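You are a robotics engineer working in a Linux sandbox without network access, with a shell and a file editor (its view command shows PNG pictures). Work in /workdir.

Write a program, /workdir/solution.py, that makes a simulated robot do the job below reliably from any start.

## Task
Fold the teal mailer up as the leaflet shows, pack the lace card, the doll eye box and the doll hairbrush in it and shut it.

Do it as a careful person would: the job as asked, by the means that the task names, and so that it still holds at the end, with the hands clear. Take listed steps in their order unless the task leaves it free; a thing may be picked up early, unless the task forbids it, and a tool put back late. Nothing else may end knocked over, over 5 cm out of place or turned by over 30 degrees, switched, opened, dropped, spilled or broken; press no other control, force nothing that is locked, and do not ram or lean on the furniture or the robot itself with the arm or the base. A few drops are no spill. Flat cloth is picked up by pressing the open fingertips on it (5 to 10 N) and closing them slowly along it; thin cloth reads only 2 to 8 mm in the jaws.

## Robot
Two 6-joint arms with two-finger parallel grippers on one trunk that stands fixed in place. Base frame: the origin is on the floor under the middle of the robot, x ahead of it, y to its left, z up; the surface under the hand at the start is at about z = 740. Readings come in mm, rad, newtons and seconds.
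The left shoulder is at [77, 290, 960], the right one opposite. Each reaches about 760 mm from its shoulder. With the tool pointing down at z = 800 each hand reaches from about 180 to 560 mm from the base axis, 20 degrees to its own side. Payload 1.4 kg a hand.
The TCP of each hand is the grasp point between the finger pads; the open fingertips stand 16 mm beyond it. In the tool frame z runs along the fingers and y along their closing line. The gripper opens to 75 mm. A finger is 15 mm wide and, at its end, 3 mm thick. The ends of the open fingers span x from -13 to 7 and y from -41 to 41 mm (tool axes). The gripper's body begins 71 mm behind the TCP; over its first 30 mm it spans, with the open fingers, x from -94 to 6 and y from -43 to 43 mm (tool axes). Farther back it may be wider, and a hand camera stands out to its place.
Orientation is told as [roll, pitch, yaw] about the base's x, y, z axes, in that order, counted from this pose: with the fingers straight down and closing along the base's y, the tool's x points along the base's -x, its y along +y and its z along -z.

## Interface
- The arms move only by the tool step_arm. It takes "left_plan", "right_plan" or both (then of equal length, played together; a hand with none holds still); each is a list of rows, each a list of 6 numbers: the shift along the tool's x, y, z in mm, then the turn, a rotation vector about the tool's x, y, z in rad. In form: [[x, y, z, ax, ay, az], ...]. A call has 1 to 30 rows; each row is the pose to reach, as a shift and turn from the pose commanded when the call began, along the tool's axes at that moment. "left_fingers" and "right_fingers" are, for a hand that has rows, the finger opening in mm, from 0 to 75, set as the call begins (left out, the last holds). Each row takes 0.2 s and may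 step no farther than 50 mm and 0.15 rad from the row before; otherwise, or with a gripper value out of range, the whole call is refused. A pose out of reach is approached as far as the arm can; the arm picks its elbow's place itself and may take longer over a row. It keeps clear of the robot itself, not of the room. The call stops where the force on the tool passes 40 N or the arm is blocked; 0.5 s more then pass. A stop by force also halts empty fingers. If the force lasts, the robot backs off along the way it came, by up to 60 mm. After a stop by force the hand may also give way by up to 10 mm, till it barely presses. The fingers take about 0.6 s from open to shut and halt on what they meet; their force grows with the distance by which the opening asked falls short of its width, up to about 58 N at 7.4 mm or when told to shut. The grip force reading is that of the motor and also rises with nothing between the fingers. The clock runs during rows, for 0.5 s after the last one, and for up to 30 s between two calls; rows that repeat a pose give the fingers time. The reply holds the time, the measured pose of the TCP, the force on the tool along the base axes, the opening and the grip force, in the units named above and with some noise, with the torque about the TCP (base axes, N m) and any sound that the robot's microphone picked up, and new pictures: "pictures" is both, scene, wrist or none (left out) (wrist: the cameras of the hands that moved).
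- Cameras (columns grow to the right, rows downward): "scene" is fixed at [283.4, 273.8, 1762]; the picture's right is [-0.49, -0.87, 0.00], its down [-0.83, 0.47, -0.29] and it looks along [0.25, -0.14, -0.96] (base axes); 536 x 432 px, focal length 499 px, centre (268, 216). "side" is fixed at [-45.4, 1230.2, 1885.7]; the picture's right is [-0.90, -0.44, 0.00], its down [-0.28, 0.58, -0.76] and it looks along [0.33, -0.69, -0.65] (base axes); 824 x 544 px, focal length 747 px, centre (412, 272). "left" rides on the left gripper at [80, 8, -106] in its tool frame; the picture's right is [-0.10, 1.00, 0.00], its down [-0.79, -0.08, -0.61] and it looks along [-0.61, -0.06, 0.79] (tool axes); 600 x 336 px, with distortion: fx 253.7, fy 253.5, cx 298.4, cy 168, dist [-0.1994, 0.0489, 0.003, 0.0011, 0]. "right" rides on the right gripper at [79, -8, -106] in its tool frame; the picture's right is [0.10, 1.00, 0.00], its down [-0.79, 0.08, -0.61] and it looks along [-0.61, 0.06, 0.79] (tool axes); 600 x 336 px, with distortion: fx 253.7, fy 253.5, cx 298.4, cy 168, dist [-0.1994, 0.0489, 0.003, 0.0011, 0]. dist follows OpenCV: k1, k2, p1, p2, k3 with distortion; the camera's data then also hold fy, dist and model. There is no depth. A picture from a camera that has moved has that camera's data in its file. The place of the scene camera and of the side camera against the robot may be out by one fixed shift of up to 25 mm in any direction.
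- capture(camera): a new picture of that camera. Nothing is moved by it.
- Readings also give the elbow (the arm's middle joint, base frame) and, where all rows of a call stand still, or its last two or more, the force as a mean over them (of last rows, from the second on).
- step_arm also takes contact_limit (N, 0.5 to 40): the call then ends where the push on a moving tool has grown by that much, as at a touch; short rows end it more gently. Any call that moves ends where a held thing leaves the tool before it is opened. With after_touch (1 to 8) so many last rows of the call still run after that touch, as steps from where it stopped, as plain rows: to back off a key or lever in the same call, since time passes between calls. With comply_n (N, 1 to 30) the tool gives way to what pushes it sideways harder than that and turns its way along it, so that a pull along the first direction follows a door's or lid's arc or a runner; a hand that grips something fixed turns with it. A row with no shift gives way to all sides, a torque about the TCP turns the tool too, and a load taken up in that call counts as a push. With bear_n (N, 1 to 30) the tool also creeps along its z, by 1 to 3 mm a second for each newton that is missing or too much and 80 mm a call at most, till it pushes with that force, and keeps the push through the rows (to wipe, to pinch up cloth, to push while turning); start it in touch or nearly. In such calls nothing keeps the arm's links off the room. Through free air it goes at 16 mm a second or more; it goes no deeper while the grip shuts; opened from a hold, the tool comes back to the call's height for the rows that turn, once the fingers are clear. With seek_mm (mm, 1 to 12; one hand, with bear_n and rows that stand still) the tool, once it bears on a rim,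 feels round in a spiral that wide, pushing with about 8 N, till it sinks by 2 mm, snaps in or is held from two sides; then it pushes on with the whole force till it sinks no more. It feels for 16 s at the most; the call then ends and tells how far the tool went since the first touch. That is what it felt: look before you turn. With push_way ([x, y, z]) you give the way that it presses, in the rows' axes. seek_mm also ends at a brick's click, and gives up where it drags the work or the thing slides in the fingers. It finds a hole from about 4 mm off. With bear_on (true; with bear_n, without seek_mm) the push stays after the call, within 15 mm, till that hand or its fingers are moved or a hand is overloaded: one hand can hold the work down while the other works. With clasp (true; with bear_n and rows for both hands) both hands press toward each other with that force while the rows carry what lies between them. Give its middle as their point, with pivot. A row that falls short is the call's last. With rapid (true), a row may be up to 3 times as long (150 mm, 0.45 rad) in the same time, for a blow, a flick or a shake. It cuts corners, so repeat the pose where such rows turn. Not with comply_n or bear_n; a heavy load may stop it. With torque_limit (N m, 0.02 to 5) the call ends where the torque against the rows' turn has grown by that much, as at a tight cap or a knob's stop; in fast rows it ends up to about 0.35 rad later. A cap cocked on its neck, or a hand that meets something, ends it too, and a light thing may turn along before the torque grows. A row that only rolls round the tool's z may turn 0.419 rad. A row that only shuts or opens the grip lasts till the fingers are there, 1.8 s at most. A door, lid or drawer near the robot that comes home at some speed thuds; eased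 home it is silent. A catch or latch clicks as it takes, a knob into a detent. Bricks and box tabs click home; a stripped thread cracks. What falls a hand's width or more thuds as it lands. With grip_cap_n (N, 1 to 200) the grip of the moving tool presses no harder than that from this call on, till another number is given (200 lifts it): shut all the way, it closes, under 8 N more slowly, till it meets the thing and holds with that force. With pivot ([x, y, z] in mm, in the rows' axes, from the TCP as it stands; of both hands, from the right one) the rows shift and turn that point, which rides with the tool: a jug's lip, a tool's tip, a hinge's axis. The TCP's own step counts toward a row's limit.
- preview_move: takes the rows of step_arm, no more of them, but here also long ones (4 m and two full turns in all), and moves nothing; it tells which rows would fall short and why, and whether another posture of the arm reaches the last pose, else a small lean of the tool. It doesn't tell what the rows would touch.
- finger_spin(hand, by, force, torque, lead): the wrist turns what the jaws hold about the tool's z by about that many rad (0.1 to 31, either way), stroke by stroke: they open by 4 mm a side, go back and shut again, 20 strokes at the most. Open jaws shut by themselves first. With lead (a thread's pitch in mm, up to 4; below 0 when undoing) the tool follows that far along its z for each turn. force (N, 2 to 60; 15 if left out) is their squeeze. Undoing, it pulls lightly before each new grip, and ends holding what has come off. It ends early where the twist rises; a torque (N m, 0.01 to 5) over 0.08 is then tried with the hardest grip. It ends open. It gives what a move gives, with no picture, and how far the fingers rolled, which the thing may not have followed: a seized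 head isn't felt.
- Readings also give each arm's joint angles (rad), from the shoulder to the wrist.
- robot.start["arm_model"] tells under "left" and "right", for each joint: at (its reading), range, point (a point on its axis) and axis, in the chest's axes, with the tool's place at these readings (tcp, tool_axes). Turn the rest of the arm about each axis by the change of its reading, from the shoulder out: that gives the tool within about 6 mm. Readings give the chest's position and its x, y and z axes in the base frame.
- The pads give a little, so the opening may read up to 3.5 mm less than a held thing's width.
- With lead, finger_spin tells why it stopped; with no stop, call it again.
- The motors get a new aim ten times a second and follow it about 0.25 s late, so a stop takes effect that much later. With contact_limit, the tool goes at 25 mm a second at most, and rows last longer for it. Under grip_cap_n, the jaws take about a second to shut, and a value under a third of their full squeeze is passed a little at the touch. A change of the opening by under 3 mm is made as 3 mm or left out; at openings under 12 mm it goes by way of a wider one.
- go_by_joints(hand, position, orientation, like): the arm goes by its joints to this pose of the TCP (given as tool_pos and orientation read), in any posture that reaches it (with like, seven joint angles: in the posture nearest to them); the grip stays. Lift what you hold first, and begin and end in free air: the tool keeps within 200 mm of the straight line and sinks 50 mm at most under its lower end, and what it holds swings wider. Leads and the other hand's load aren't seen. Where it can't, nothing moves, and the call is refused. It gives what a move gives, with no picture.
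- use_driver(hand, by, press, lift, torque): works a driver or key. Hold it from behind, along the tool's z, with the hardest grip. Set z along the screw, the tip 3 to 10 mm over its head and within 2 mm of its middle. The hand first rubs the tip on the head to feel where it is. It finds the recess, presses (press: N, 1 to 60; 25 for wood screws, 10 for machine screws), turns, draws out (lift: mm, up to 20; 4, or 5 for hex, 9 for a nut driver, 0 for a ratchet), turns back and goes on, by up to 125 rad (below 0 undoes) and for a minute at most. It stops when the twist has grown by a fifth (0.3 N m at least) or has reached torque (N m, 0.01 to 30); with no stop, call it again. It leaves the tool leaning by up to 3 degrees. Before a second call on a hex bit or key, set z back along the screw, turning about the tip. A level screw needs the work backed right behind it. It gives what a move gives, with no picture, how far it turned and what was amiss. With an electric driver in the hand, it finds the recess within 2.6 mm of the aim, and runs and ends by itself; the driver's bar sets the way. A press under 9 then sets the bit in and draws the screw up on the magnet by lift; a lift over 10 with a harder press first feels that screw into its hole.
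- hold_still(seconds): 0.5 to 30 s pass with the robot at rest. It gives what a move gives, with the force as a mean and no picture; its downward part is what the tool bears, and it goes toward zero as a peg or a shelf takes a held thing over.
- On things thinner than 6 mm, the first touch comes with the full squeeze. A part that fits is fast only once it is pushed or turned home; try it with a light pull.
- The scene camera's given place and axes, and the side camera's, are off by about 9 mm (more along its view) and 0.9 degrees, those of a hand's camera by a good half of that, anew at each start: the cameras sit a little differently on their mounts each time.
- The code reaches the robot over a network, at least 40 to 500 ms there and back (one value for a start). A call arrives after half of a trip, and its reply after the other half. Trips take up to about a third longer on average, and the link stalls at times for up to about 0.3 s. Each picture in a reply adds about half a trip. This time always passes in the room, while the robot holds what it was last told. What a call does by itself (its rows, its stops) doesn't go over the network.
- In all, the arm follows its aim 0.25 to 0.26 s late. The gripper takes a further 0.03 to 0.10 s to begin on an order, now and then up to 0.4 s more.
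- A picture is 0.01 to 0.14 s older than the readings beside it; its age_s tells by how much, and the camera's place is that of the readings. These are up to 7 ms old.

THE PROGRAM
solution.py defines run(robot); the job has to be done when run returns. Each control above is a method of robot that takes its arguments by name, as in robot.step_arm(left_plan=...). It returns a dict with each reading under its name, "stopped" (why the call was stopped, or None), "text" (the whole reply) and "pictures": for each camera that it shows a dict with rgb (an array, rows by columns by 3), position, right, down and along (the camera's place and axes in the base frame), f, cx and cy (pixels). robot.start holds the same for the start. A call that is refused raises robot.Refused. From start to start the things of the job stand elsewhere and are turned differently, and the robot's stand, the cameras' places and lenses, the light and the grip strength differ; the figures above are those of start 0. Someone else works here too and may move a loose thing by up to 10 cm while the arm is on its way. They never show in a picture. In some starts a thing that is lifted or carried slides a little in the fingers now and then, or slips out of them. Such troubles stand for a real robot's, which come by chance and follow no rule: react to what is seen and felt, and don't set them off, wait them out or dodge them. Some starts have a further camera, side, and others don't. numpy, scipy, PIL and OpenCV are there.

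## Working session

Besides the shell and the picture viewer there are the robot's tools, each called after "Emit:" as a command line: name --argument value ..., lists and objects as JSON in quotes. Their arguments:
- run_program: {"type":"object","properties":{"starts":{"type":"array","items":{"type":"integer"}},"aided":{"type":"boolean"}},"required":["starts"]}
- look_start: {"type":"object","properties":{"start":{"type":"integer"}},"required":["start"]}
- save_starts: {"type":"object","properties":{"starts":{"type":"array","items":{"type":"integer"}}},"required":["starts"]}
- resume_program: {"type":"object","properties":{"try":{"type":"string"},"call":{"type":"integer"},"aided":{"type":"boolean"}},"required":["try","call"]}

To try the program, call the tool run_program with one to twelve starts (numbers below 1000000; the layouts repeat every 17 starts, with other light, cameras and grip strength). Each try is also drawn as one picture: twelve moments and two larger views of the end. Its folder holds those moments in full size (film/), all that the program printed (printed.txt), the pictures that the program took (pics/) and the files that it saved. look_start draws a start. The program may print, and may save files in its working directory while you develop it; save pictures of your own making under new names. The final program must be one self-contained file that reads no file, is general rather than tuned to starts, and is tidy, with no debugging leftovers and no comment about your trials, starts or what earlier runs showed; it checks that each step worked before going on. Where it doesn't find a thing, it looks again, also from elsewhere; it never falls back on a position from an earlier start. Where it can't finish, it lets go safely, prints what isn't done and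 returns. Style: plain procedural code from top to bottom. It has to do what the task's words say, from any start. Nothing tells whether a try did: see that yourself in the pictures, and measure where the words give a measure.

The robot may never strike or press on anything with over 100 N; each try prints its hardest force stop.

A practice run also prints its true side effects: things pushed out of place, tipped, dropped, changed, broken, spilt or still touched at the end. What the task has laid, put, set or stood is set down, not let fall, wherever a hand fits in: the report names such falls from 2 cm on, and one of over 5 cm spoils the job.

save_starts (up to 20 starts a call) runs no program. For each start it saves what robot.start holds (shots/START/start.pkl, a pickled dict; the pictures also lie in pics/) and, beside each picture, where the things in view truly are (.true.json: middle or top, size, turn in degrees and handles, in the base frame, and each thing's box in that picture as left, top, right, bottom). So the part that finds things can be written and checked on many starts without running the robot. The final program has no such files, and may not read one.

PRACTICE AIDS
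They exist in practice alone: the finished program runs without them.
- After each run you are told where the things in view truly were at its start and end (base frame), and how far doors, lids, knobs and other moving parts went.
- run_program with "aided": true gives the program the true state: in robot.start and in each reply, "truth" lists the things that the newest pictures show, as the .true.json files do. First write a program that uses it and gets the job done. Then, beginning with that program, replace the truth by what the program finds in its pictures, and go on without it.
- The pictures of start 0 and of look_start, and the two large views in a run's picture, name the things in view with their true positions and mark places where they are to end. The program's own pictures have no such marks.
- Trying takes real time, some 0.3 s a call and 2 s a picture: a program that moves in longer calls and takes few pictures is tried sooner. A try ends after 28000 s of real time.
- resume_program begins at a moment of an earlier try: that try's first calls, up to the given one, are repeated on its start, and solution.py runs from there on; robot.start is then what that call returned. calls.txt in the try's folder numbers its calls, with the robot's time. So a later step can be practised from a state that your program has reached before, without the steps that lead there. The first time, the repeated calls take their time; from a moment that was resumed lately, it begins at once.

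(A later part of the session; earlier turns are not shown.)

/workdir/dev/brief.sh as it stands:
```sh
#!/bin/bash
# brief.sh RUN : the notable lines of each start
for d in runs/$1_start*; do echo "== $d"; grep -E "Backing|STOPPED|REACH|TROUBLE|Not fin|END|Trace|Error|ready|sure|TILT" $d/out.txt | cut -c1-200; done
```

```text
truly, parts that move: teal mailer right inner wall turns from 90 (shut) to 0 (open) degrees: 0 at the start, 0 to 138.5 on the way, 90.1 at the end; teal mailer right wall top turns from 90 (shut) to 0 (open) degrees: 0 at the start, -1.9 to 91.9 on the way, 89.4 at the end; teal mailer front wall turns from 90 (shut) to 0 (open) degrees: 0 at the start, 0 to 143.3 on the way, 89.6 at the end; teal mailer right front ear turns from 90 (shut) to 0 (open) degrees: -0 at the start, -17.1 to 166.7 on the way, 89.6 at the end; teal mailer right outer wall turns from 90 (shut) to 0 (open) degrees: -0 at the start, -0.1 to 90.4 on the way, 89.6 at the end; teal mailer right back ear turns from 90 (shut) to 0 (open) degrees: 0 at the start, -20.8 to 161.2 on the way, 89.6 at the end; teal mailer left front ear turns from 90 (shut) to 0 (open) degrees: -0 at the start, -14.7 to 166.6 on the way, 89.6 at the end; teal mailer right lid wing turns from 90 (shut) to 0 (open) degrees: 0 at the start, 0 to 165.9 on the way, 92.9 at the end
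real 1442 cpu 76 sim 2130.8

start 1015: the program ran to its end; ended at 1663 s after 1036 calls; force stops 0; side effects: none; picture: runs/129_start1015/film.png
truly, at the start (base frame, mm): teal mailer middle [407.0, 8.0, 741.0], turned -77.0 degrees; lace card middle [377.0, -324.0, 748.0], turned 111.0 degrees; teal mailer inside top [411.0, 9.0, 743.0], turned -77.0 degrees; doll eye box middle [564.0, -299.0, 748.0], turned 157.0 degrees; doll hairbrush middle [640.0, -166.0, 748.0], turned -87.0 degrees; teal mailer front wall middle [312.0, -14.0, 741.0], turned to 0.0 degrees (shut 90.0, open 0.0); teal mailer left front ear middle [285.0, 106.0, 741.0], turned to -0.0 degrees (shut 90.0, open 0.0); pinned hair strip middle [385.0, -408.0, 756.0], turned 180.0 degrees; teal mailer left outer wall middle [376.0, 140.0, 741.0], turned to 0.0 degrees (shut 90.0, open 0.0); pinned hair strip middle [441.0, -408.0, 756.0], turned -180.0 degrees; teal mailer right inner wall middle [455.0, -201.0, 741.0], turned to 0.0 degrees (shut 90.0, open 0.0); teal mailer left wall top middle [367.0, 178.0, 741.0], turned to 0.0 degrees (shut 90.0, open 0.0); teal mailer right front ear middle [340.0, -133.0, 741.0], turned to -0.0 degrees (shut 90.0, open 0.0); teal mailer right wall top middle [446.0, -162.0, 741.0], turned to 0.0 degrees (shut 90.0, open 0.0); pinned hair strip middle [497.0, -408.0, 756.0], turned -180.0 degrees; teal mailer left inner wall middle [359.0, 217.0, 741.0], turned to 0.0 degrees (shut 90.0, open 0.0)
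truly, at the end (base frame, mm): teal mailer right wall top middle [393.0, -13.0, 815.0], turned to 89.0 degrees (shut 90.0, open 0.0); teal mailer left wall top middle [418.0, 176.0, 815.0], turned to 89.6 degrees (shut 90.0, open 0.0); teal mailer right lid wing middle [395.0, -5.0, 785.0], turned to 90.8 degrees (shut 90.0, open 0.0); teal mailer right outer wall middle [392.0, -16.0, 778.0], turned to 89.6 degrees (shut 90.0, open 0.0); teal mailer left lid wing middle [418.0, 166.0, 785.0], turned to 93.1 degrees (shut 90.0, open 0.0); teal mailer right inner wall middle [393.0, -9.0, 779.0], turned to 90.5 degrees (shut 90.0, open 0.0); teal mailer left outer wall middle [418.0, 179.0, 778.0], turned to 89.6 degrees (shut 90.0, open 0.0); teal mailer left inner wall middle [417.0, 172.0, 779.0], turned to 89.9 degrees (shut 90.0, open 0.0); teal mailer lid middle [406.0, 81.0, 812.0], turned to 91.2 degrees (shut 90.0, open 0.0); teal mailer front wall middle [344.0, 90.0, 778.0], turned to 89.4 degrees (shut 90.0, open 0.0); teal mailer back wall middle [466.0, 74.0, 778.0], turned to 90.9 degrees (shut 90.0, open 0.0); pinned hair strip middle [385.0, -408.0, 756.0], turned 180.0 degrees; pinned hair strip middle [441.0, -408.0, 756.0], turned -180.0 degrees; pinned hair strip middle [497.0, -408.0, 756.0], turned -180.0 degrees; pinned hair strip middle [553.0, -408.0, 756.0], turned -180.0 degrees
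truly, parts that move: teal mailer front wall turns from 90 (shut) to 0 (open) degrees: 0 at the start, 0 to 143.2 on the way, 89.4 at the end; teal mailer left front ear turns from 90 (shut) to 0 (open) degrees: -0 at the start, -14.9 to 170.2 on the way, 89.5 at the end; teal mailer left outer wall turns from 90 (shut) to 0 (open) degrees: 0 at the start, -5.5 to 90.8 on the way, 89.6 at the end; teal mailer right inner wall turns from 90 (shut) to 0 (open) degrees: 0 at the start, 0 to 137.4 on the way, 90.5 at the end; teal mailer left wall top turns from 90 (shut) to 0 (open) degrees: 0 at the start, -0.6 to 91.2 on the way, 89.6 at the end; teal mailer right front ear turns from 90 (shut) to 0 (open) degrees: -0 at the start, -16.5 to 167.2 on the way, 89.5 at the end; teal mailer right wall top turns from 90 (shut) to 0 (open) degrees: 0 at the start, -1.8 to 91.7 on the way, 89 at the end; teal mailer left inner wall turns from 90 (shut) to 0 (open) degrees: 0 at the start, 0 to 137.5 on the way, 89.9 at the end
real 1184 cpu 73 sim 1662.7

start 1016: the program ran to its end; ended at 2200 s after 1058 calls; force stops 0; side effects: none; picture: runs/129_start1016/film.png
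truly, at the start (base frame, mm): teal mailer middle [378.0, 228.0, 741.0], turned -120.0 degrees; lace card middle [400.0, -86.0, 748.0], turned -155.0 degrees; teal mailer inside top [381.0, 226.0, 743.0], turned -120.0 degrees; doll eye box middle [277.0, -79.0, 748.0], turned 139.0 degrees; doll hairbrush middle [546.0, -108.0, 748.0], turned -177.0 degrees; teal mailer front wall middle [293.0, 276.0, 741.0], turned to 0.0 degrees (shut 90.0, open 0.0); pinned hair strip middle [285.0, -208.0, 756.0], turned 180.0 degrees; pinned hair strip middle [341.0, -208.0, 756.0], turned -180.0 degrees; pinned hair strip middle [397.0, -208.0, 756.0], turned -180.0 degrees; teal mailer right front ear middle [233.0, 170.0, 741.0], turned to -0.0 degrees (shut 90.0, open 0.0); teal mailer right outer wall middle [311.0, 111.0, 741.0], turned to -0.0 degrees (shut 90.0, open 0.0); teal mailer right inner wall middle [271.0, 42.0, 741.0], turned to 0.0 degrees (shut 90.0, open 0.0); teal mailer left front ear middle [355.0, 382.0, 741.0], turned to -0.0 degrees (shut 90.0, open 0.0); pinned hair strip middle [453.0, -208.0, 756.0], turned -180.0 degrees; teal mailer back wall middle [463.0, 179.0, 741.0], turned to -0.0 degrees (shut 90.0, open 0.0); teal mailer left outer wall middle [445.0, 345.0, 741.0], turned to 0.0 degrees (shut 90.0, open 0.0)
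truly, at the end (base frame, mm): teal mailer right wall top middle [390.0, -10.0, 815.0], turned to 88.1 degrees (shut 90.0, open 0.0); teal mailer left wall top middle [402.0, 180.0, 815.0], turned to 88.6 degrees (shut 90.0, open 0.0); teal mailer left lid wing middle [402.0, 169.0, 785.0], turned to 94.7 degrees (shut 90.0, open 0.0); teal mailer right lid wing middle [392.0, 0.0, 785.0], turned to 94.3 degrees (shut 90.0, open 0.0); teal mailer left outer wall middle [402.0, 183.0, 778.0], turned to 89.6 degrees (shut 90.0, open 0.0); teal mailer right outer wall middle [390.0, -14.0, 778.0], turned to 89.6 degrees (shut 90.0, open 0.0); teal mailer left inner wall middle [401.0, 176.0, 779.0], turned to 90.8 degrees (shut 90.0, open 0.0); teal mailer right inner wall middle [390.0, -7.0, 779.0], turned to 91.3 degrees (shut 90.0, open 0.0); teal mailer lid middle [396.0, 85.0, 812.0], turned to 91.2 degrees (shut 90.0, open 0.0); pinned hair strip middle [341.0, -208.0, 756.0], turned -180.0 degrees; teal mailer front wall middle [334.0, 88.0, 778.0], turned to 89.4 degrees (shut 90.0, open 0.0); pinned hair strip middle [397.0, -208.0, 756.0], turned -180.0 degrees; pinned hair strip middle [285.0, -208.0, 756.0], turned 180.0 degrees; pinned hair strip middle [453.0, -208.0, 756.0], turned -180.0 degrees; teal mailer back wall middle [457.0, 81.0, 778.0], turned to 90.9 degrees (shut 90.0, open 0.0); pinned hair strip middle [509.0, -208.0, 756.0], turned -180.0 degrees
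truly, parts that move: teal mailer front wall turns from 90 (shut) to 0 (open) degrees: 0 at the start, 0 to 143.4 on the way, 89.4 at the end; teal mailer right front ear turns from 90 (shut) to 0 (open) degrees: -0 at the start, -17.7 to 165.8 on the way, 89.5 at the end; teal mailer right outer wall turns from 90 (shut) to 0 (open) degrees: -0 at the start, -0.1 to 90.4 on the way, 89.6 at the end; teal mailer right inner wall turns from 90 (shut) to 0 (open) degrees: 0 at the start, 0 to 135.5 on the way, 91.3 at the end; teal mailer left front ear turns from 90 (shut) to 0 (open) degrees: -0 at the start, -14 to 168.9 on the way, 89.5 at the end; teal mailer back wall turns from 90 (shut) to 0 (open) degrees: -0 at the start, -0.1 to 147.7 on the way, 90.9 at the end; teal mailer left outer wall turns from 90 (shut) to 0 (open) degrees: 0 at the start, -6.1 to 90.3 on the way, 89.6 at the end; teal mailer right wall top turns from 90 (shut) to 0 (open) degrees: 0 at the start, -0.6 to 89.3 on the way, 88.1 at the end
real 1478 cpu 75 sim 2197.5

start 1017: the program ran to its end; ended at 2038 s after 999 calls; force stops 0; side effects: order lace was dropped, not set down; lace card was let fall 8 cm into its place; picture: runs/129_start1017/film.png
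truly, at the start (base frame, mm): teal mailer middle [334.0, 241.0, 741.0], turned -64.0 degrees; lace card middle [502.0, -90.0, 748.0], turned -128.0 degrees; teal mailer inside top [338.0, 243.0, 743.0], turned -64.0 degrees; doll eye box middle [297.0, -42.0, 748.0], turned 153.0 degrees; doll hairbrush middle [609.0, 21.0, 748.0], turned -164.0 degrees; pinned hair strip middle [285.0, -496.0, 756.0], turned 0.0 degrees; pinned hair strip middle [341.0, -496.0, 756.0], turned 0.0 degrees; pinned hair strip middle [397.0, -496.0, 756.0], turned 0.0 degrees; teal mailer front wall middle [247.0, 198.0, 741.0], turned to 0.0 degrees (shut 90.0, open 0.0); pinned hair strip middle [453.0, -496.0, 756.0], turned 0.0 degrees; teal mailer left outer wall middle [275.0, 363.0, 741.0], turned to 0.0 degrees (shut 90.0, open 0.0); teal mailer left front ear middle [193.0, 309.0, 741.0], turned to -0.0 degrees (shut 90.0, open 0.0); pinned hair strip middle [285.0, -208.0, 756.0], turned -180.0 degrees; pinned hair strip middle [341.0, -208.0, 756.0], turned -180.0 degrees; teal mailer back wall middle [422.0, 285.0, 741.0], turned to -0.0 degrees (shut 90.0, open 0.0); teal mailer left wall top middle [257.0, 398.0, 741.0], turned to 0.0 degrees (shut 90.0, open 0.0)
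truly, at the end (base frame, mm): teal mailer middle [388.0, 79.0, 741.0], turned -89.0 degrees; lace card middle [375.0, -148.0, 762.0], turned -174.0 degrees; teal mailer inside top [392.0, 79.0, 743.0], turned -89.0 degrees; doll eye box middle [237.0, -113.0, 748.0], turned 82.0 degrees; doll hairbrush middle [636.0, -55.0, 748.0], turned -157.0 degrees; teal mailer right lid wing middle [452.0, -35.0, 875.0], turned to 1.5 degrees (shut 90.0, open 0.0); teal mailer left lid wing middle [440.0, 192.0, 875.0], turned to 20.9 degrees (shut 90.0, open 0.0); teal mailer left wall top middle [387.0, 174.0, 815.0], turned to 87.5 degrees (shut 90.0, open 0.0); teal mailer tuck flap middle [453.0, 80.0, 967.0], turned to -0.9 degrees (shut 90.0, open 0.0); teal mailer right wall top middle [390.0, -16.0, 815.0], turned to 88.0 degrees (shut 90.0, open 0.0); pinned hair strip middle [453.0, -208.0, 756.0], turned -180.0 degrees; pinned hair strip middle [398.0, -207.0, 756.0], turned 179.0 degrees; pinned hair strip middle [509.0, -207.0, 756.0], turned -180.0 degrees; teal mailer left front ear middle [353.0, 174.0, 777.0], turned to 89.5 degrees (shut 90.0, open 0.0); teal mailer lid middle [452.0, 80.0, 874.0], turned to -0.3 degrees (shut 90.0, open 0.0); teal mailer left outer wall middle [387.0, 177.0, 778.0], turned to 89.6 degrees (shut 90.0, open 0.0)
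truly, parts that move: teal mailer front wall turns from 90 (shut) to 0 (open) degrees: 0 at the start, 0 to 143.5 on the way, 89.4 at the end; teal mailer left outer wall turns from 90 (shut) to 0 (open) degrees: 0 at the start, -2 to 90.4 on the way, 89.6 at the end; teal mailer left front ear turns from 90 (shut) to 0 (open) degrees: -0 at the start, -15.2 to 165.7 on the way, 89.5 at the end; teal mailer back wall turns from 90 (shut) to 0 (open) degrees: -0 at the start, -0.1 to 147.8 on the way, 89.4 at the end; teal mailer left wall top turns from 90 (shut) to 0 (open) degrees: 0 at the start, -0.7 to 90.7 on the way, 87.5 at the end; teal mailer left inner wall turns from 90 (shut) to 0 (open) degrees: 0 at the start, 0 to 136.7 on the way, 91.9 at the end; teal mailer left back ear turns from 90 (shut) to 0 (open) degrees: 0 at the start, -24.5 to 165 on the way, 89.5 at the end; teal mailer right outer wall turns from 90 (shut) to 0 (open) degrees: -0 at the start, -0.1 to 90.4 on the way, 89.6 at the end
real 1338 cpu 149 sim 2038.0

start 1018: the program ran to its end; ended at 1813 s after 1021 calls; force stops 0; side effects: none; picture: runs/129_start1018/film.png
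truly, at the start (base frame, mm): teal mailer middle [361.0, 55.0, 741.0], turned -68.0 degrees; lace card middle [251.0, -179.0, 748.0], turned -71.0 degrees; teal mailer inside top [365.0, 56.0, 743.0], turned -68.0 degrees; doll eye box middle [597.0, -77.0, 748.0], turned -12.0 degrees; doll hairbrush middle [566.0, -165.0, 748.0], turned -91.0 degrees; pinned hair strip middle [341.0, -308.0, 756.0], turned -180.0 degrees; pinned hair strip middle [285.0, -308.0, 756.0], turned 180.0 degrees; pinned hair strip middle [397.0, -308.0, 756.0], turned -180.0 degrees; teal mailer front wall middle [271.0, 18.0, 741.0], turned to 0.0 degrees (shut 90.0, open 0.0); teal mailer left outer wall middle [310.0, 180.0, 741.0], turned to 0.0 degrees (shut 90.0, open 0.0); teal mailer left front ear middle [225.0, 131.0, 741.0], turned to -0.0 degrees (shut 90.0, open 0.0); pinned hair strip middle [453.0, -308.0, 756.0], turned -180.0 degrees; teal mailer right front ear middle [318.0, -96.0, 741.0], turned to -0.0 degrees (shut 90.0, open 0.0); teal mailer back wall middle [452.0, 92.0, 741.0], turned to -0.0 degrees (shut 90.0, open 0.0); teal mailer right inner wall middle [442.0, -143.0, 741.0], turned to 0.0 degrees (shut 90.0, open 0.0); teal mailer left wall top middle [295.0, 216.0, 741.0], turned to 0.0 degrees (shut 90.0, open 0.0)
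truly, at the end (base frame, mm): teal mailer right wall top middle [395.0, -14.0, 815.0], turned to 88.0 degrees (shut 90.0, open 0.0); teal mailer left wall top middle [415.0, 176.0, 815.0], turned to 89.3 degrees (shut 90.0, open 0.0); teal mailer right lid wing middle [397.0, -5.0, 785.0], turned to 91.7 degrees (shut 90.0, open 0.0); teal mailer right outer wall middle [394.0, -17.0, 778.0], turned to 89.6 degrees (shut 90.0, open 0.0); teal mailer right inner wall middle [395.0, -10.0, 779.0], turned to 91.5 degrees (shut 90.0, open 0.0); teal mailer left lid wing middle [415.0, 165.0, 785.0], turned to 94.4 degrees (shut 90.0, open 0.0); teal mailer left outer wall middle [415.0, 179.0, 778.0], turned to 89.6 degrees (shut 90.0, open 0.0); teal mailer left inner wall middle [415.0, 172.0, 779.0], turned to 90.1 degrees (shut 90.0, open 0.0); teal mailer lid middle [405.0, 81.0, 812.0], turned to 91.4 degrees (shut 90.0, open 0.0); teal mailer front wall middle [343.0, 88.0, 778.0], turned to 89.6 degrees (shut 90.0, open 0.0); teal mailer back wall middle [465.0, 75.0, 778.0], turned to 90.7 degrees (shut 90.0, open 0.0); pinned hair strip middle [341.0, -308.0, 756.0], turned -180.0 degrees; pinned hair strip middle [397.0, -308.0, 756.0], turned -180.0 degrees; pinned hair strip middle [285.0, -308.0, 756.0], turned 180.0 degrees; pinned hair strip middle [453.0, -308.0, 756.0], turned -180.0 degrees; pinned hair strip middle [509.0, -308.0, 756.0], turned -180.0 degrees
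truly, parts that move: teal mailer front wall turns from 90 (shut) to 0 (open) degrees: 0 at the start, 0 to 143.1 on the way, 89.6 at the end; teal mailer left outer wall turns from 90 (shut) to 0 (open) degrees: 0 at the start, -4.6 to 90.3 on the way, 89.6 at the end; teal mailer left front ear turns from 90 (shut) to 0 (open) degrees: -0 at the start, -14.8 to 164.3 on the way, 89.6 at the end; teal mailer right front ear turns from 90 (shut) to 0 (open) degrees: -0 at the start, -16.7 to 165.4 on the way, 89.6 at the end; teal mailer back wall turns from 90 (shut) to 0 (open) degrees: -0 at the start, -0.1 to 146.3 on the way, 90.7 at the end; teal mailer right inner wall turns from 90 (shut) to 0 (open) degrees: 0 at the start, 0 to 134.7 on the way, 91.5 at the end; teal mailer left wall top turns from 90 (shut) to 0 (open) degrees: 0 at the start, -0.8 to 90.8 on the way, 89.3 at the end; teal mailer right wall top turns from 90 (shut) to 0 (open) degrees: 0 at the start, -0.9 to 91.4 on the way, 88 at the end
real 1254 cpu 65 sim 1811.7

start 1019: the program ran to its end; ended at 1835 s after 1059 calls; force stops 0; side effects: none; picture: runs/129_start1019/film.png
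truly, at the start (base frame, mm): teal mailer middle [369.0, 112.0, 741.0], turned -122.0 degrees; lace card middle [321.0, -270.0, 748.0], turned 26.0 degrees; teal mailer inside top [372.0, 110.0, 743.0], turned -122.0 degrees; doll eye box middle [355.0, -187.0, 748.0], turned -105.0 degrees; doll hairbrush middle [542.0, -216.0, 748.0], turned -110.0 degrees; teal mailer front wall middle [285.0, 163.0, 741.0], turned to 0.0 degrees (shut 90.0, open 0.0); teal mailer right front ear middle [222.0, 58.0, 741.0], turned to -0.0 degrees (shut 90.0, open 0.0); teal mailer right outer wall middle [298.0, -3.0, 741.0], turned to -0.0 degrees (shut 90.0, open 0.0); teal mailer right back ear middle [387.0, -43.0, 741.0], turned to 0.0 degrees (shut 90.0, open 0.0); teal mailer right inner wall middle [256.0, -70.0, 741.0], turned to 0.0 degrees (shut 90.0, open 0.0); teal mailer back wall middle [452.0, 61.0, 741.0], turned to -0.0 degrees (shut 90.0, open 0.0); teal mailer right wall top middle [277.0, -37.0, 741.0], turned to 0.0 degrees (shut 90.0, open 0.0); teal mailer right lid wing middle [474.0, -87.0, 741.0], turned to 0.0 degrees (shut 90.0, open 0.0); pinned hair strip middle [341.0, -358.0, 756.0], turned -180.0 degrees; teal mailer left front ear middle [350.0, 267.0, 741.0], turned to -0.0 degrees (shut 90.0, open 0.0); pinned hair strip middle [397.0, -358.0, 756.0], turned -180.0 degrees
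truly, at the end (base frame, mm): teal mailer right wall top middle [382.0, -12.0, 815.0], turned to 88.7 degrees (shut 90.0, open 0.0); teal mailer left wall top middle [399.0, 177.0, 815.0], turned to 89.3 degrees (shut 90.0, open 0.0); teal mailer right lid wing middle [384.0, -3.0, 785.0], turned to 92.1 degrees (shut 90.0, open 0.0); teal mailer left lid wing middle [400.0, 166.0, 785.0], turned to 95.3 degrees (shut 90.0, open 0.0); teal mailer right outer wall middle [382.0, -16.0, 778.0], turned to 89.6 degrees (shut 90.0, open 0.0); teal mailer left outer wall middle [400.0, 180.0, 778.0], turned to 89.6 degrees (shut 90.0, open 0.0); teal mailer right inner wall middle [382.0, -9.0, 779.0], turned to 90.8 degrees (shut 90.0, open 0.0); teal mailer left inner wall middle [399.0, 173.0, 779.0], turned to 90.2 degrees (shut 90.0, open 0.0); teal mailer lid middle [391.0, 82.0, 812.0], turned to 91.2 degrees (shut 90.0, open 0.0); teal mailer front wall middle [329.0, 88.0, 778.0], turned to 89.4 degrees (shut 90.0, open 0.0); teal mailer back wall middle [451.0, 77.0, 778.0], turned to 91.0 degrees (shut 90.0, open 0.0); pinned hair strip middle [341.0, -358.0, 756.0], turned -180.0 degrees; pinned hair strip middle [397.0, -358.0, 756.0], turned -180.0 degrees; pinned hair strip middle [285.0, -358.0, 756.0], turned 180.0 degrees; pinned hair strip middle [453.0, -358.0, 756.0], turned -180.0 degrees; pinned hair strip middle [509.0, -358.0, 756.0], turned -180.0 degrees
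truly, parts that move: teal mailer front wall turns from 90 (shut) to 0 (open) degrees: 0 at the start, 0 to 143.5 on the way, 89.4 at the end; teal mailer right front ear turns from 90 (shut) to 0 (open) degrees: -0 at the start, -17.4 to 162.3 on the way, 89.5 at the end; teal mailer right outer wall turns from 90 (shut) to 0 (open) degrees: -0 at the start, -0.1 to 90.4 on the way, 89.6 at the end; teal mailer right back ear turns from 90 (shut) to 0 (open) degrees: 0 at the start, -16.1 to 161.1 on the way, 89.6 at the end; teal mailer right inner wall turns from 90 (shut) to 0 (open) degrees: 0 at the start, 0 to 137.1 on the way, 90.8 at the end; teal mailer back wall turns from 90 (shut) to 0 (open) degrees: -0 at the start, -0.1 to 147.3 on the way, 91 at the end; teal mailer right wall top turns from 90 (shut) to 0 (open) degrees: 0 at the start, -0.6 to 90.7 on the way, 88.7 at the end; teal mailer right lid wing turns from 90 (shut) to 0 (open) degrees: 0 at the start, 0 to 166.8 on the way, 92.1 at the end
real 1324 cpu 69 sim 1833.5

start 1020: the program ran to its end; ended at 1714 s after 1043 calls; force stops 0; side effects: none; picture: runs/129_start1020/film.png
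truly, at the start (base frame, mm): teal mailer middle [423.0, 164.0, 741.0], turned -78.0 degrees; lace card middle [583.0, -103.0, 748.0], turned 105.0 degrees; teal mailer inside top [427.0, 165.0, 743.0], turned -78.0 degrees; doll eye box middle [426.0, -138.0, 748.0], turned 176.0 degrees; doll hairbrush middle [680.0, -109.0, 748.0], turned -172.0 degrees; pinned hair strip middle [385.0, -258.0, 756.0], turned 180.0 degrees; teal mailer left front ear middle [303.0, 263.0, 741.0], turned to -0.0 degrees (shut 90.0, open 0.0); teal mailer front wall middle [328.0, 143.0, 741.0], turned to 0.0 degrees (shut 90.0, open 0.0); pinned hair strip middle [441.0, -258.0, 756.0], turned -180.0 degrees; teal mailer left outer wall middle [394.0, 296.0, 741.0], turned to 0.0 degrees (shut 90.0, open 0.0); teal mailer left wall top middle [386.0, 335.0, 741.0], turned to 0.0 degrees (shut 90.0, open 0.0); pinned hair strip middle [497.0, -258.0, 756.0], turned -180.0 degrees; teal mailer right inner wall middle [470.0, -45.0, 741.0], turned to 0.0 degrees (shut 90.0, open 0.0); teal mailer left inner wall middle [377.0, 373.0, 741.0], turned to 0.0 degrees (shut 90.0, open 0.0); teal mailer left back ear middle [491.0, 305.0, 741.0], turned to 0.0 degrees (shut 90.0, open 0.0); teal mailer back wall middle [519.0, 185.0, 741.0], turned to -0.0 degrees (shut 90.0, open 0.0)
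truly, at the end (base frame, mm): teal mailer right wall top middle [376.0, -10.0, 815.0], turned to 88.2 degrees (shut 90.0, open 0.0); teal mailer left wall top middle [402.0, 178.0, 815.0], turned to 88.9 degrees (shut 90.0, open 0.0); teal mailer right lid wing middle [379.0, -2.0, 785.0], turned to 89.8 degrees (shut 90.0, open 0.0); teal mailer right outer wall middle [376.0, -14.0, 778.0], turned to 89.6 degrees (shut 90.0, open 0.0); teal mailer right inner wall middle [377.0, -7.0, 779.0], turned to 91.2 degrees (shut 90.0, open 0.0); teal mailer left lid wing middle [402.0, 168.0, 785.0], turned to 93.6 degrees (shut 90.0, open 0.0); teal mailer left outer wall middle [402.0, 182.0, 778.0], turned to 89.6 degrees (shut 90.0, open 0.0); teal mailer left inner wall middle [401.0, 175.0, 779.0], turned to 90.6 degrees (shut 90.0, open 0.0); teal mailer lid middle [389.0, 84.0, 812.0], turned to 91.2 degrees (shut 90.0, open 0.0); teal mailer front wall middle [328.0, 92.0, 778.0], turned to 89.4 degrees (shut 90.0, open 0.0); teal mailer back wall middle [449.0, 76.0, 778.0], turned to 91.0 degrees (shut 90.0, open 0.0); pinned hair strip middle [385.0, -258.0, 756.0], turned 180.0 degrees; pinned hair strip middle [441.0, -258.0, 756.0], turned -180.0 degrees; pinned hair strip middle [497.0, -258.0, 756.0], turned -180.0 degrees; pinned hair strip middle [553.0, -258.0, 756.0], turned -180.0 degrees; pinned hair strip middle [609.0, -258.0, 756.0], turned -180.0 degrees
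truly, parts that move: teal mailer left front ear turns from 90 (shut) to 0 (open) degrees: -0 at the start, -14.9 to 170.2 on the way, 89.5 at the end; teal mailer front wall turns from 90 (shut) to 0 (open) degrees: 0 at the start, -0.2 to 143.3 on the way, 89.4 at the end; teal mailer left outer wall turns from 90 (shut) to 0 (open) degrees: 0 at the start, -4.8 to 90.3 on the way, 89.6 at the end; teal mailer left wall top turns from 90 (shut) to 0 (open) degrees: 0 at the start, -0.5 to 90.4 on the way, 88.9 at the end; teal mailer right inner wall turns from 90 (shut) to 0 (open) degrees: 0 at the start, 0 to 132.2 on the way, 91.2 at the end; teal mailer left inner wall turns from 90 (shut) to 0 (open) degrees: 0 at the start, 0 to 137.9 on the way, 90.6 at the end; teal mailer left back ear turns from 90 (shut) to 0 (open) degrees: 0 at the start, -20 to 163.4 on the way, 89.6 at the end; teal mailer back wall turns from 90 (shut) to 0 (open) degrees: -0 at the start, -0.1 to 146.2 on the way, 91 at the end
real 1271 cpu 86 sim 1713.6

start 1021: the program ran to its end; ended at 2225 s after 1187 calls; force stops 0; side effects: none; picture: runs/129_start1021/film.png
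truly, at the start (base frame, mm): teal mailer middle [345.0, 261.0, 741.0], turned -66.0 degrees; lace card middle [525.0, -63.0, 748.0], turned 119.0 degrees; teal mailer inside top [349.0, 262.0, 743.0], turned -66.0 degrees; doll eye box middle [437.0, -121.0, 748.0], turned 162.0 degrees; doll hairbrush middle [600.0, -67.0, 748.0], turned 96.0 degrees; pinned hair strip middle [341.0, -208.0, 756.0], turned -180.0 degrees; pinned hair strip middle [285.0, -208.0, 756.0], turned -180.0 degrees; pinned hair strip middle [397.0, -208.0, 756.0], turned -180.0 degrees; pinned hair strip middle [453.0, -208.0, 756.0], turned -180.0 degrees; teal mailer right inner wall middle [431.0, 65.0, 741.0], turned to 0.0 degrees (shut 90.0, open 0.0); teal mailer right front ear middle [306.0, 109.0, 741.0], turned to -0.0 degrees (shut 90.0, open 0.0); teal mailer front wall middle [255.0, 221.0, 741.0], turned to 0.0 degrees (shut 90.0, open 0.0); teal mailer right wall top middle [415.0, 101.0, 741.0], turned to 0.0 degrees (shut 90.0, open 0.0); pinned hair strip middle [509.0, -207.0, 756.0], turned -180.0 degrees; teal mailer right outer wall middle [399.0, 137.0, 741.0], turned to -0.0 degrees (shut 90.0, open 0.0); teal mailer left front ear middle [207.0, 334.0, 741.0], turned to -0.0 degrees (shut 90.0, open 0.0)
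truly, at the end (base frame, mm): teal mailer right wall top middle [380.0, -9.0, 815.0], turned to 89.3 degrees (shut 90.0, open 0.0); teal mailer left wall top middle [403.0, 180.0, 815.0], turned to 89.3 degrees (shut 90.0, open 0.0); teal mailer right lid wing middle [382.0, -1.0, 785.0], turned to 90.4 degrees (shut 90.0, open 0.0); teal mailer left lid wing middle [403.0, 170.0, 785.0], turned to 93.4 degrees (shut 90.0, open 0.0); teal mailer right outer wall middle [380.0, -12.0, 778.0], turned to 89.6 degrees (shut 90.0, open 0.0); teal mailer left outer wall middle [403.0, 184.0, 778.0], turned to 89.6 degrees (shut 90.0, open 0.0); teal mailer right inner wall middle [381.0, -5.0, 779.0], turned to 90.2 degrees (shut 90.0, open 0.0); teal mailer left inner wall middle [402.0, 177.0, 779.0], turned to 90.1 degrees (shut 90.0, open 0.0); teal mailer lid middle [392.0, 86.0, 812.0], turned to 91.2 degrees (shut 90.0, open 0.0); teal mailer front wall middle [330.0, 93.0, 778.0], turned to 89.4 degrees (shut 90.0, open 0.0); pinned hair strip middle [341.0, -208.0, 756.0], turned -180.0 degrees; pinned hair strip middle [397.0, -208.0, 756.0], turned -180.0 degrees; pinned hair strip middle [285.0, -208.0, 756.0], turned -180.0 degrees; pinned hair strip middle [453.0, -208.0, 756.0], turned -180.0 degrees; teal mailer back wall middle [452.0, 79.0, 778.0], turned to 90.9 degrees (shut 90.0, open 0.0); pinned hair strip middle [509.0, -207.0, 756.0], turned -180.0 degrees
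truly, parts that move: teal mailer right inner wall turns from 90 (shut) to 0 (open) degrees: 0 at the start, 0 to 136.7 on the way, 90.2 at the end; teal mailer right front ear turns from 90 (shut) to 0 (open) degrees: -0 at the start, -18.4 to 166.1 on the way, 89.5 at the end; teal mailer front wall turns from 90 (shut) to 0 (open) degrees: 0 at the start, 0 to 143.7 on the way, 89.4 at the end; teal mailer right wall top turns from 90 (shut) to 0 (open) degrees: 0 at the start, -1.8 to 91.8 on the way, 89.3 at the end; teal mailer right outer wall turns from 90 (shut) to 0 (open) degrees: -0 at the start, -0.1 to 90.4 on the way, 89.6 at the end; teal mailer left front ear turns from 90 (shut) to 0 (open) degrees: -0 at the start, -14.9 to 166.1 on the way, 89.5 at the end; teal mailer left inner wall turns from 90 (shut) to 0 (open) degrees: 0 at the start, 0 to 136.1 on the way, 90.1 at the end; teal mailer left wall top turns from 90 (shut) to 0 (open) degrees: 0 at the start, -0.5 to 90.8 on the way, 89.3 at the end
real 1515 cpu 113 sim 2223.3

start 1022: the program ran to its end; ended at 1778 s after 990 calls; force stops 0; side effects: none; picture: runs/129_start1022/film.png
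truly, at the start (base frame, mm): teal mailer middle [395.0, 255.0, 741.0], turned -108.0 degrees; lace card middle [441.0, -95.0, 748.0], turned -62.0 degrees; teal mailer inside top [399.0, 254.0, 743.0], turned -108.0 degrees; doll eye box middle [340.0, -52.0, 748.0], turned -15.0 degrees; doll hairbrush middle [452.0, -4.0, 748.0], turned -174.0 degrees; pinned hair strip middle [335.0, -496.0, 756.0], turned 0.0 degrees; pinned hair strip middle [391.0, -496.0, 756.0], turned 0.0 degrees; pinned hair strip middle [447.0, -496.0, 756.0], turned 0.0 degrees; teal mailer front wall middle [302.0, 286.0, 741.0], turned to 0.0 degrees (shut 90.0, open 0.0); pinned hair strip middle [335.0, -208.0, 756.0], turned 180.0 degrees; teal mailer right front ear middle [265.0, 169.0, 741.0], turned to -0.0 degrees (shut 90.0, open 0.0); pinned hair strip middle [391.0, -208.0, 756.0], turned -180.0 degrees; pinned hair strip middle [503.0, -496.0, 756.0], turned 0.0 degrees; teal mailer left front ear middle [341.0, 402.0, 741.0], turned to -0.0 degrees (shut 90.0, open 0.0); teal mailer right outer wall middle [353.0, 127.0, 741.0], turned to -0.0 degrees (shut 90.0, open 0.0); pinned hair strip middle [447.0, -208.0, 756.0], turned -180.0 degrees
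truly, at the end (base frame, mm): teal mailer middle [390.0, 73.0, 741.0], turned -82.0 degrees; lace card middle [550.0, -346.0, 748.0], turned 139.0 degrees; teal mailer inside top [394.0, 74.0, 743.0], turned -82.0 degrees; doll eye box middle [561.0, -104.0, 748.0], turned 22.0 degrees; doll hairbrush middle [273.0, -121.0, 748.0], turned -79.0 degrees; teal mailer left lid wing middle [454.0, 195.0, 874.0], turned to 20.2 degrees (shut 90.0, open 0.0); teal mailer left inner wall middle [376.0, 180.0, 818.0], turned to 70.3 degrees (shut 90.0, open 0.0); teal mailer left wall top middle [371.0, 214.0, 803.0], turned to 37.8 degrees (shut 90.0, open 0.0); teal mailer right lid wing middle [493.0, -29.0, 872.0], turned to 0.0 degrees (shut 90.0, open 0.0); teal mailer right front ear middle [360.0, -26.0, 782.0], turned to 89.8 degrees (shut 90.0, open 0.0); teal mailer tuck flap middle [498.0, 88.0, 962.0], turned to -0.7 degrees (shut 90.0, open 0.0); teal mailer left front ear middle [335.0, 164.0, 782.0], turned to 84.9 degrees (shut 90.0, open 0.0); teal mailer left outer wall middle [374.0, 193.0, 771.0], turned to 53.0 degrees (shut 90.0, open 0.0); teal mailer left back ear middle [418.0, 175.0, 781.0], turned to 85.9 degrees (shut 90.0, open 0.0); teal mailer right back ear middle [443.0, -16.0, 781.0], turned to 88.2 degrees (shut 90.0, open 0.0); teal mailer lid middle [478.0, 85.0, 872.0], turned to -1.2 degrees (shut 90.0, open 0.0)
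truly, parts that move: teal mailer front wall turns from 90 (shut) to 0 (open) degrees: 0 at the start, 0 to 143.4 on the way, 76.9 at the end; teal mailer right front ear turns from 90 (shut) to 0 (open) degrees: -0 at the start, -17.4 to 166.6 on the way, 89.8 at the end; teal mailer left front ear turns from 90 (shut) to 0 (open) degrees: -0 at the start, -15 to 168.1 on the way, 84.9 at the end; teal mailer right outer wall turns from 90 (shut) to 0 (open) degrees: -0 at the start, -0.1 to 2.3 on the way, 0.1 at the end; teal mailer left outer wall turns from 90 (shut) to 0 (open) degrees: 0 at the start, -4.6 to 93.7 on the way, 53 at the end; teal mailer left wall top turns from 90 (shut) to 0 (open) degrees: 0 at the start, -0.6 to 72.2 on the way, 37.8 at the end; teal mailer left inner wall turns from 90 (shut) to 0 (open) degrees: 0 at the start, 0 to 136.5 on the way, 70.3 at the end; teal mailer right back ear turns from 90 (shut) to 0 (open) degrees: 0 at the start, -21.6 to 162.5 on the way, 88.2 at the end
real 1230 cpu 90 sim 1777.5

start 1023: the program ran to its end; ended at 1842 s after 1074 calls; force stops 0; side effects: none; picture: runs/129_start1023/film.png
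truly, at the start (base frame, mm): teal mailer middle [411.0, 272.0, 741.0], turned -114.0 degrees; lace card middle [502.0, -104.0, 748.0], turned -152.0 degrees; teal mailer inside top [414.0, 271.0, 743.0], turned -114.0 degrees; doll eye box middle [338.0, -16.0, 748.0], turned 75.0 degrees; doll hairbrush middle [656.0, -59.0, 748.0], turned -79.0 degrees; pinned hair strip middle [391.0, -496.0, 756.0], turned 0.0 degrees; pinned hair strip middle [335.0, -496.0, 756.0], turned 0.0 degrees; pinned hair strip middle [447.0, -496.0, 756.0], turned 0.0 degrees; pinned hair strip middle [503.0, -496.0, 756.0], turned 0.0 degrees; teal mailer right front ear middle [273.0, 200.0, 741.0], turned to -0.0 degrees (shut 90.0, open 0.0); teal mailer right outer wall middle [356.0, 149.0, 741.0], turned to -0.0 degrees (shut 90.0, open 0.0); teal mailer front wall middle [321.0, 312.0, 741.0], turned to 0.0 degrees (shut 90.0, open 0.0); teal mailer right wall top middle [340.0, 113.0, 741.0], turned to 0.0 degrees (shut 90.0, open 0.0); pinned hair strip middle [559.0, -496.0, 756.0], turned 0.0 degrees; teal mailer right inner wall middle [324.0, 77.0, 741.0], turned to 0.0 degrees (shut 90.0, open 0.0); teal mailer right back ear middle [449.0, 121.0, 741.0], turned to 0.0 degrees (shut 90.0, open 0.0)
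truly, at the end (base frame, mm): teal mailer right wall top middle [383.0, -9.0, 815.0], turned to 89.1 degrees (shut 90.0, open 0.0); teal mailer left wall top middle [403.0, 181.0, 815.0], turned to 88.6 degrees (shut 90.0, open 0.0); teal mailer right lid wing middle [385.0, 1.0, 785.0], turned to 94.0 degrees (shut 90.0, open 0.0); teal mailer right outer wall middle [382.0, -12.0, 778.0], turned to 89.6 degrees (shut 90.0, open 0.0); teal mailer right inner wall middle [383.0, -5.0, 779.0], turned to 90.3 degrees (shut 90.0, open 0.0); teal mailer left lid wing middle [403.0, 170.0, 785.0], turned to 95.5 degrees (shut 90.0, open 0.0); teal mailer left outer wall middle [404.0, 184.0, 778.0], turned to 89.6 degrees (shut 90.0, open 0.0); teal mailer left inner wall middle [403.0, 177.0, 779.0], turned to 90.8 degrees (shut 90.0, open 0.0); teal mailer lid middle [393.0, 86.0, 812.0], turned to 91.3 degrees (shut 90.0, open 0.0); pinned hair strip middle [335.0, -208.0, 756.0], turned -180.0 degrees; teal mailer front wall middle [331.0, 93.0, 778.0], turned to 89.4 degrees (shut 90.0, open 0.0); pinned hair strip middle [391.0, -208.0, 756.0], turned -180.0 degrees; pinned hair strip middle [447.0, -208.0, 756.0], turned -180.0 degrees; teal mailer back wall middle [454.0, 80.0, 778.0], turned to 90.9 degrees (shut 90.0, open 0.0); pinned hair strip middle [503.0, -207.0, 756.0], turned -180.0 degrees; pinned hair strip middle [559.0, -207.0, 756.0], turned -180.0 degrees
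truly, parts that move: teal mailer right front ear turns from 90 (shut) to 0 (open) degrees: -0 at the start, -17.6 to 163.9 on the way, 89.5 at the end; teal mailer right outer wall turns from 90 (shut) to 0 (open) degrees: -0 at the start, -0.1 to 90.4 on the way, 89.6 at the end; teal mailer front wall turns from 90 (shut) to 0 (open) degrees: 0 at the start, 0 to 143.2 on the way, 89.4 at the end; teal mailer right wall top turns from 90 (shut) to 0 (open) degrees: 0 at the start, -1.8 to 91.9 on the way, 89.1 at the end; teal mailer right inner wall turns from 90 (shut) to 0 (open) degrees: 0 at the start, 0 to 134.2 on the way, 90.3 at the end; teal mailer right back ear turns from 90 (shut) to 0 (open) degrees: 0 at the start, -21.5 to 162.1 on the way, 89.6 at the end; teal mailer left front ear turns from 90 (shut) to 0 (open) degrees: -0 at the start, -13.8 to 167.1 on the way, 89.5 at the end; teal mailer left outer wall turns from 90 (shut) to 0 (open) degrees: 0 at the start, -2.7 to 90.4 on the way, 89.6 at the end
real 1326 cpu 88 sim 1840.9
```

```bash
cd /workdir; dev/brief.sh 129 | grep -v "END\|ready" | cut -c1-170 | grep -v "^==.*1017\|1022" | awk 'length>0' | head -70; grep -h "walls" runs/129_start10*/out.txt | cut -c1-100 | grep -v "tip .* 10[0-9] \|tip .* 9[0-9] "
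```

```text
== runs/129_start1012
== runs/129_start1013
  sure 696 84 122
== runs/129_start1014
  at 238 ['lift_back_wall', 'follow', 'aims_along'] Backing off: the left hand cannot reach [556. 289. 809.]
  sure 312 66 95
  sure 351 71 95
  sure 369 65 90
== runs/129_start1015
  at 757 ['put_aside', 'pick_up', 'pick_up', 'follow', 'send'] Backing off: stopped in row 8 (right hand): the held thing left the tool; the commanded pose is now the mea
== runs/129_start1016
  sure 323 70 95
  sure 383 60 85
  sure 657 90 125
  sure 405 59 82
  at 884 ['put_in', 'travel', 'send'] Backing off: stopped in row 6 (right hand): the held thing left the tool; the commanded pose is now the measured one
  at 977 ['approach', 'find_things', 'find_things'] Backing off: the lace card was not found
  at 998 ['do_job', 'do_job', 'pack', 'pack', 'is_on_table', 'find_things', 'find_things'] Backing off: the lace card was not found
Not finished: the lace card was not found
== runs/129_start1018
  sure 605 61 94
== runs/129_start1019
  sure 663 89 120
== runs/129_start1020
  sure 612 83 114
== runs/129_start1021
  REACH 841 right  an: row 5 (row 5: the arm would meet the robot's body; short by 5.0 mm and 0.017 rad)
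  at 841 ['put_aside', 'pick_up', 'pick_up', 'follow', 'send'] Backing off: the right arm was held back
  REACH 857 right  an: row 5 (row 5: the arm would meet the robot's body; short by 7.0 mm and 0.017 rad)
  at 857 ['put_aside', 'pick_up', 'pick_up', 'follow', 'send'] Backing off: the right arm was held back
  at 622 ['fold_side', 'pull_walls_up', 'pull_ears', 'guide', 'guide'] Backing off: the right fingers are held up
  at 705 ['fold_side', 'pull_walls_up', 'pull_ears', 'guide', 'guide'] Backing off: the right fingers are held up
  at 889 ['fold_side'] Backing off: the left side has not latched
  REACH 927 right  an: row 9 (row 9: the arm would meet the other arm; short by 10.0 mm and 0.0 rad)
  at 927 ['fold_side', 'lift_off', 'follow', 'send'] Backing off: the right arm was held back
  REACH 929 right  an: row 1 (row 1: the arm would meet the other arm; short by 14.0 mm and 0.017 rad)
Backing off: the right arm was held back
  REACH 931 left h n: row 5 (row 5: the arm would meet the other arm; short by 4.0 mm and 0.0 rad)
Backing off: the left arm was held back
  REACH 969 right  an: row 9 (row 9: the arm would meet the other arm; short by 12.0 mm and 0.0 rad)
  at 969 ['fold_side', 'lift_off', 'follow', 'send'] Backing off: the right arm was held back
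  REACH 971 right  an: row 1 (row 1: the arm would meet the other arm; short by 14.0 mm and 0.017 rad)
Backing off: the right arm was held back
  REACH 972 left h n: row 1 (row 1: the arm would meet the other arm; short by 6.0 mm and 0.035 rad)
Backing off: the left arm was held back
  REACH 974 right  an: row 1 (row 1: the arm would meet the other arm; short by 14.0 mm and 0.017 rad)
Backing off: the right arm was held back
  REACH 976 left h n: row 5 (row 5: the arm would meet the other arm; short by 10.0 mm and 0.0 rad)
Backing off: the left arm was held back
  at 990 ['do_job', 'do_job', 'fold'] Backing off: the mailer's left outer would not fold
Not finished: the mailer's left outer would not fold
== runs/129_start1023
  walls 572 shift 0 -0 | 86 85 80 76 s88 tip -2 -102 62 true -1 -1 81 75
  walls 612 shift -0 -1 | 87 85 82 83 s92 tip -0 -101 64 true -1 -1 84 83
  walls 570 shift -3 2 | 90 85 81 79 s81 tip -2 -102 62 true -1 -1 81 79
  walls 548 shift 1 1 | 86 84 74 72 s95 tip -0 -104 62 true -1 -1 75 71
  walls 584 shift 0 0 | 86 85 78 78 s90 tip 1 -102 65 true -1 -1 79 77
  walls 605 shift 3 -0 | 94 86 89 82 s89 tip 0 -100 63 true -1 -1 89 82
  walls 578 shift 0 -0 | 87 85 81 77 s81 tip -0 -101 63 true -1 -1 81 76
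  walls 537 shift -2 -1 | 86 83 84 76 s90 tip 0 -101 65 true -1 -1 83 76
  walls 630 shift -1 1 | 87 85 77 75 s92 tip 0 -103 63 true -1 -1 78 75
  at 622 ['fold_side', 'pull_walls_up', 'pull_ears', 'guide', 'guide'] Backing off: the right finger
  at 705 ['fold_side', 'pull_walls_up', 'pull_ears', 'guide', 'guide'] Backing off: the right finger
  walls 561 shift 0 -0 | 88 84 78 74 s87 tip 1 -102 63 true -1 -1 78 74
```

```bash
cd /workdir && sed -n '/^fold_side/,$p' runs/129_start1022/out.txt | cut -c1-220 | head -50
```

```text
fold_side t1066 (392 116 -1) off -11 0 -0 s95 LFear=88/88 LBear=88/86 RFear=93/86 RBear=88/85 ck 577
  walls 602 shift 0 1 | 72 66 86 85 s97 tip 0 -96 102 true 71 -1 86 85
  at 622 ['fold_side', 'pull_walls_up', 'pull_ears', 'guide', 'guide'] Backing off: the right fingers are held up
fold t1157 (391 104 7) off -11 1 -0 s93 back=80/81 Lwing=22/21 Louter=48/48 Ltop=7/1 Linner=38/44 RFear=85/86 RBear=84/68 raise_~5 pull_e~41 ck 635
fold_side t1166 (391 104 7) off -11 1 -0 s95 Ltop=7/1 Linner=38/44 RFear=89/86 RBear=68/68 ck 642
fold t1219 (391 104 7) off -11 1 -0 s94 back=71/72 Ltop=7/1 Linner=37/44 RBear=88/88 fold_e~5 ck 666
  walls 684 shift 0 0 | 67 72 86 89 s94 tip 1 -96 100 true 66 72 86 88
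  at 705 ['fold_side', 'pull_walls_up', 'pull_ears', 'guide', 'guide'] Backing off: the right fingers are held up
fold t1304 (378 99 -0) off -11 1 -0 s94 front=77 Louter=52/52 Ltop=10/1 Linner=51/60 RFear=83/73 raise_~6 pull_e~30 ck 718
fold_side t1314 (378 99 -0) off -11 1 -0 s97 Ltop=10/1 Linner=51/60 RFear=74/73 RBear=87/88 ck 725
fold t1370 (378 99 -0) off -11 1 -0 s97 Ltop=10/1 Linner=51/60 RFear=95/90 fold_e~5 ck 749
  walls 767 shift -0 0 | 72 68 90 88 s96 tip -1 -96 100 true 71 68 90 88
  walls 789 shift 3 2 | 72 89 94 75 s79 tip -1 -102 57 true 72 -1 97 75
  walls 797 shift 4 1 | 72 83 90 88 s88 tip 1 -98 98 true 71 83 90 88
  walls 819 shift -2 1 | 93 85 81 87 s69 tip -3 -102 62 true 92 -1 81 87
  at 889 ['fold_side'] Backing off: the left side has not latched
fold t1617 (378 100 4) off -12 -0 -0 s96 front=79/77 back=81/81 LFear=94/88 Louter=51/53 Ltop=36/39 Linner=80/74 raise_~5 pull_e~15 releas~14 roll_i~7 ck 904
fold_side t1626 (378 100 4) off -12 0 -0 s97 LFear=94/88 Linner=81/74 RFear=95/90 RBear=87/88 ck 911
  REACH 927 right  an: row 9 (row 9: the arm would meet the other arm; short by 10.0 mm and 0.0 rad)
  at 927 ['fold_side', 'lift_off', 'follow', 'send'] Backing off: the right arm was held back
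  REACH 929 right  an: row 1 (row 1: the arm would meet the other arm; short by 14.0 mm and 0.017 rad)
Backing off: the right arm was held back
  REACH 931 left h n: row 5 (row 5: the arm would meet the other arm; short by 4.0 mm and 0.0 rad)
Backing off: the left arm was held back
fold t1690 (378 87 6) off -11 0 -0 s96 LFear=94/85 Louter=54/53 Linner=73/71 RFear=95/90 raise_~4 ck 945
fold_side t1698 (378 87 6) off -11 0 -0 s96 LFear=94/85 RFear=95/90 RBear=87/88 ck 952
  REACH 969 right  an: row 9 (row 9: the arm would meet the other arm; short by 12.0 mm and 0.0 rad)
  at 969 ['fold_side', 'lift_off', 'follow', 'send'] Backing off: the right arm was held back
  REACH 971 right  an: row 1 (row 1: the arm would meet the other arm; short by 14.0 mm and 0.017 rad)
Backing off: the right arm was held back
  REACH 972 left h n: row 1 (row 1: the arm would meet the other arm; short by 6.0 mm and 0.035 rad)
Backing off: the left arm was held back
  REACH 974 right  an: row 1 (row 1: the arm would meet the other arm; short by 14.0 mm and 0.017 rad)
Backing off: the right arm was held back
  REACH 976 left h n: row 5 (row 5: the arm would meet the other arm; short by 10.0 mm and 0.0 rad)
Backing off: the left arm was held back
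fold t1773 (378 75 7) off -12 2 -1 s95 LFear=94/85 Louter=54/53 raise_~3 ck 990
  at 990 ['do_job', 'do_job', 'fold'] Backing off: the mailer's left outer would not fold
Not finished: the mailer's left outer would not fold
real 1230 cpu 90 sim 1777.5
```

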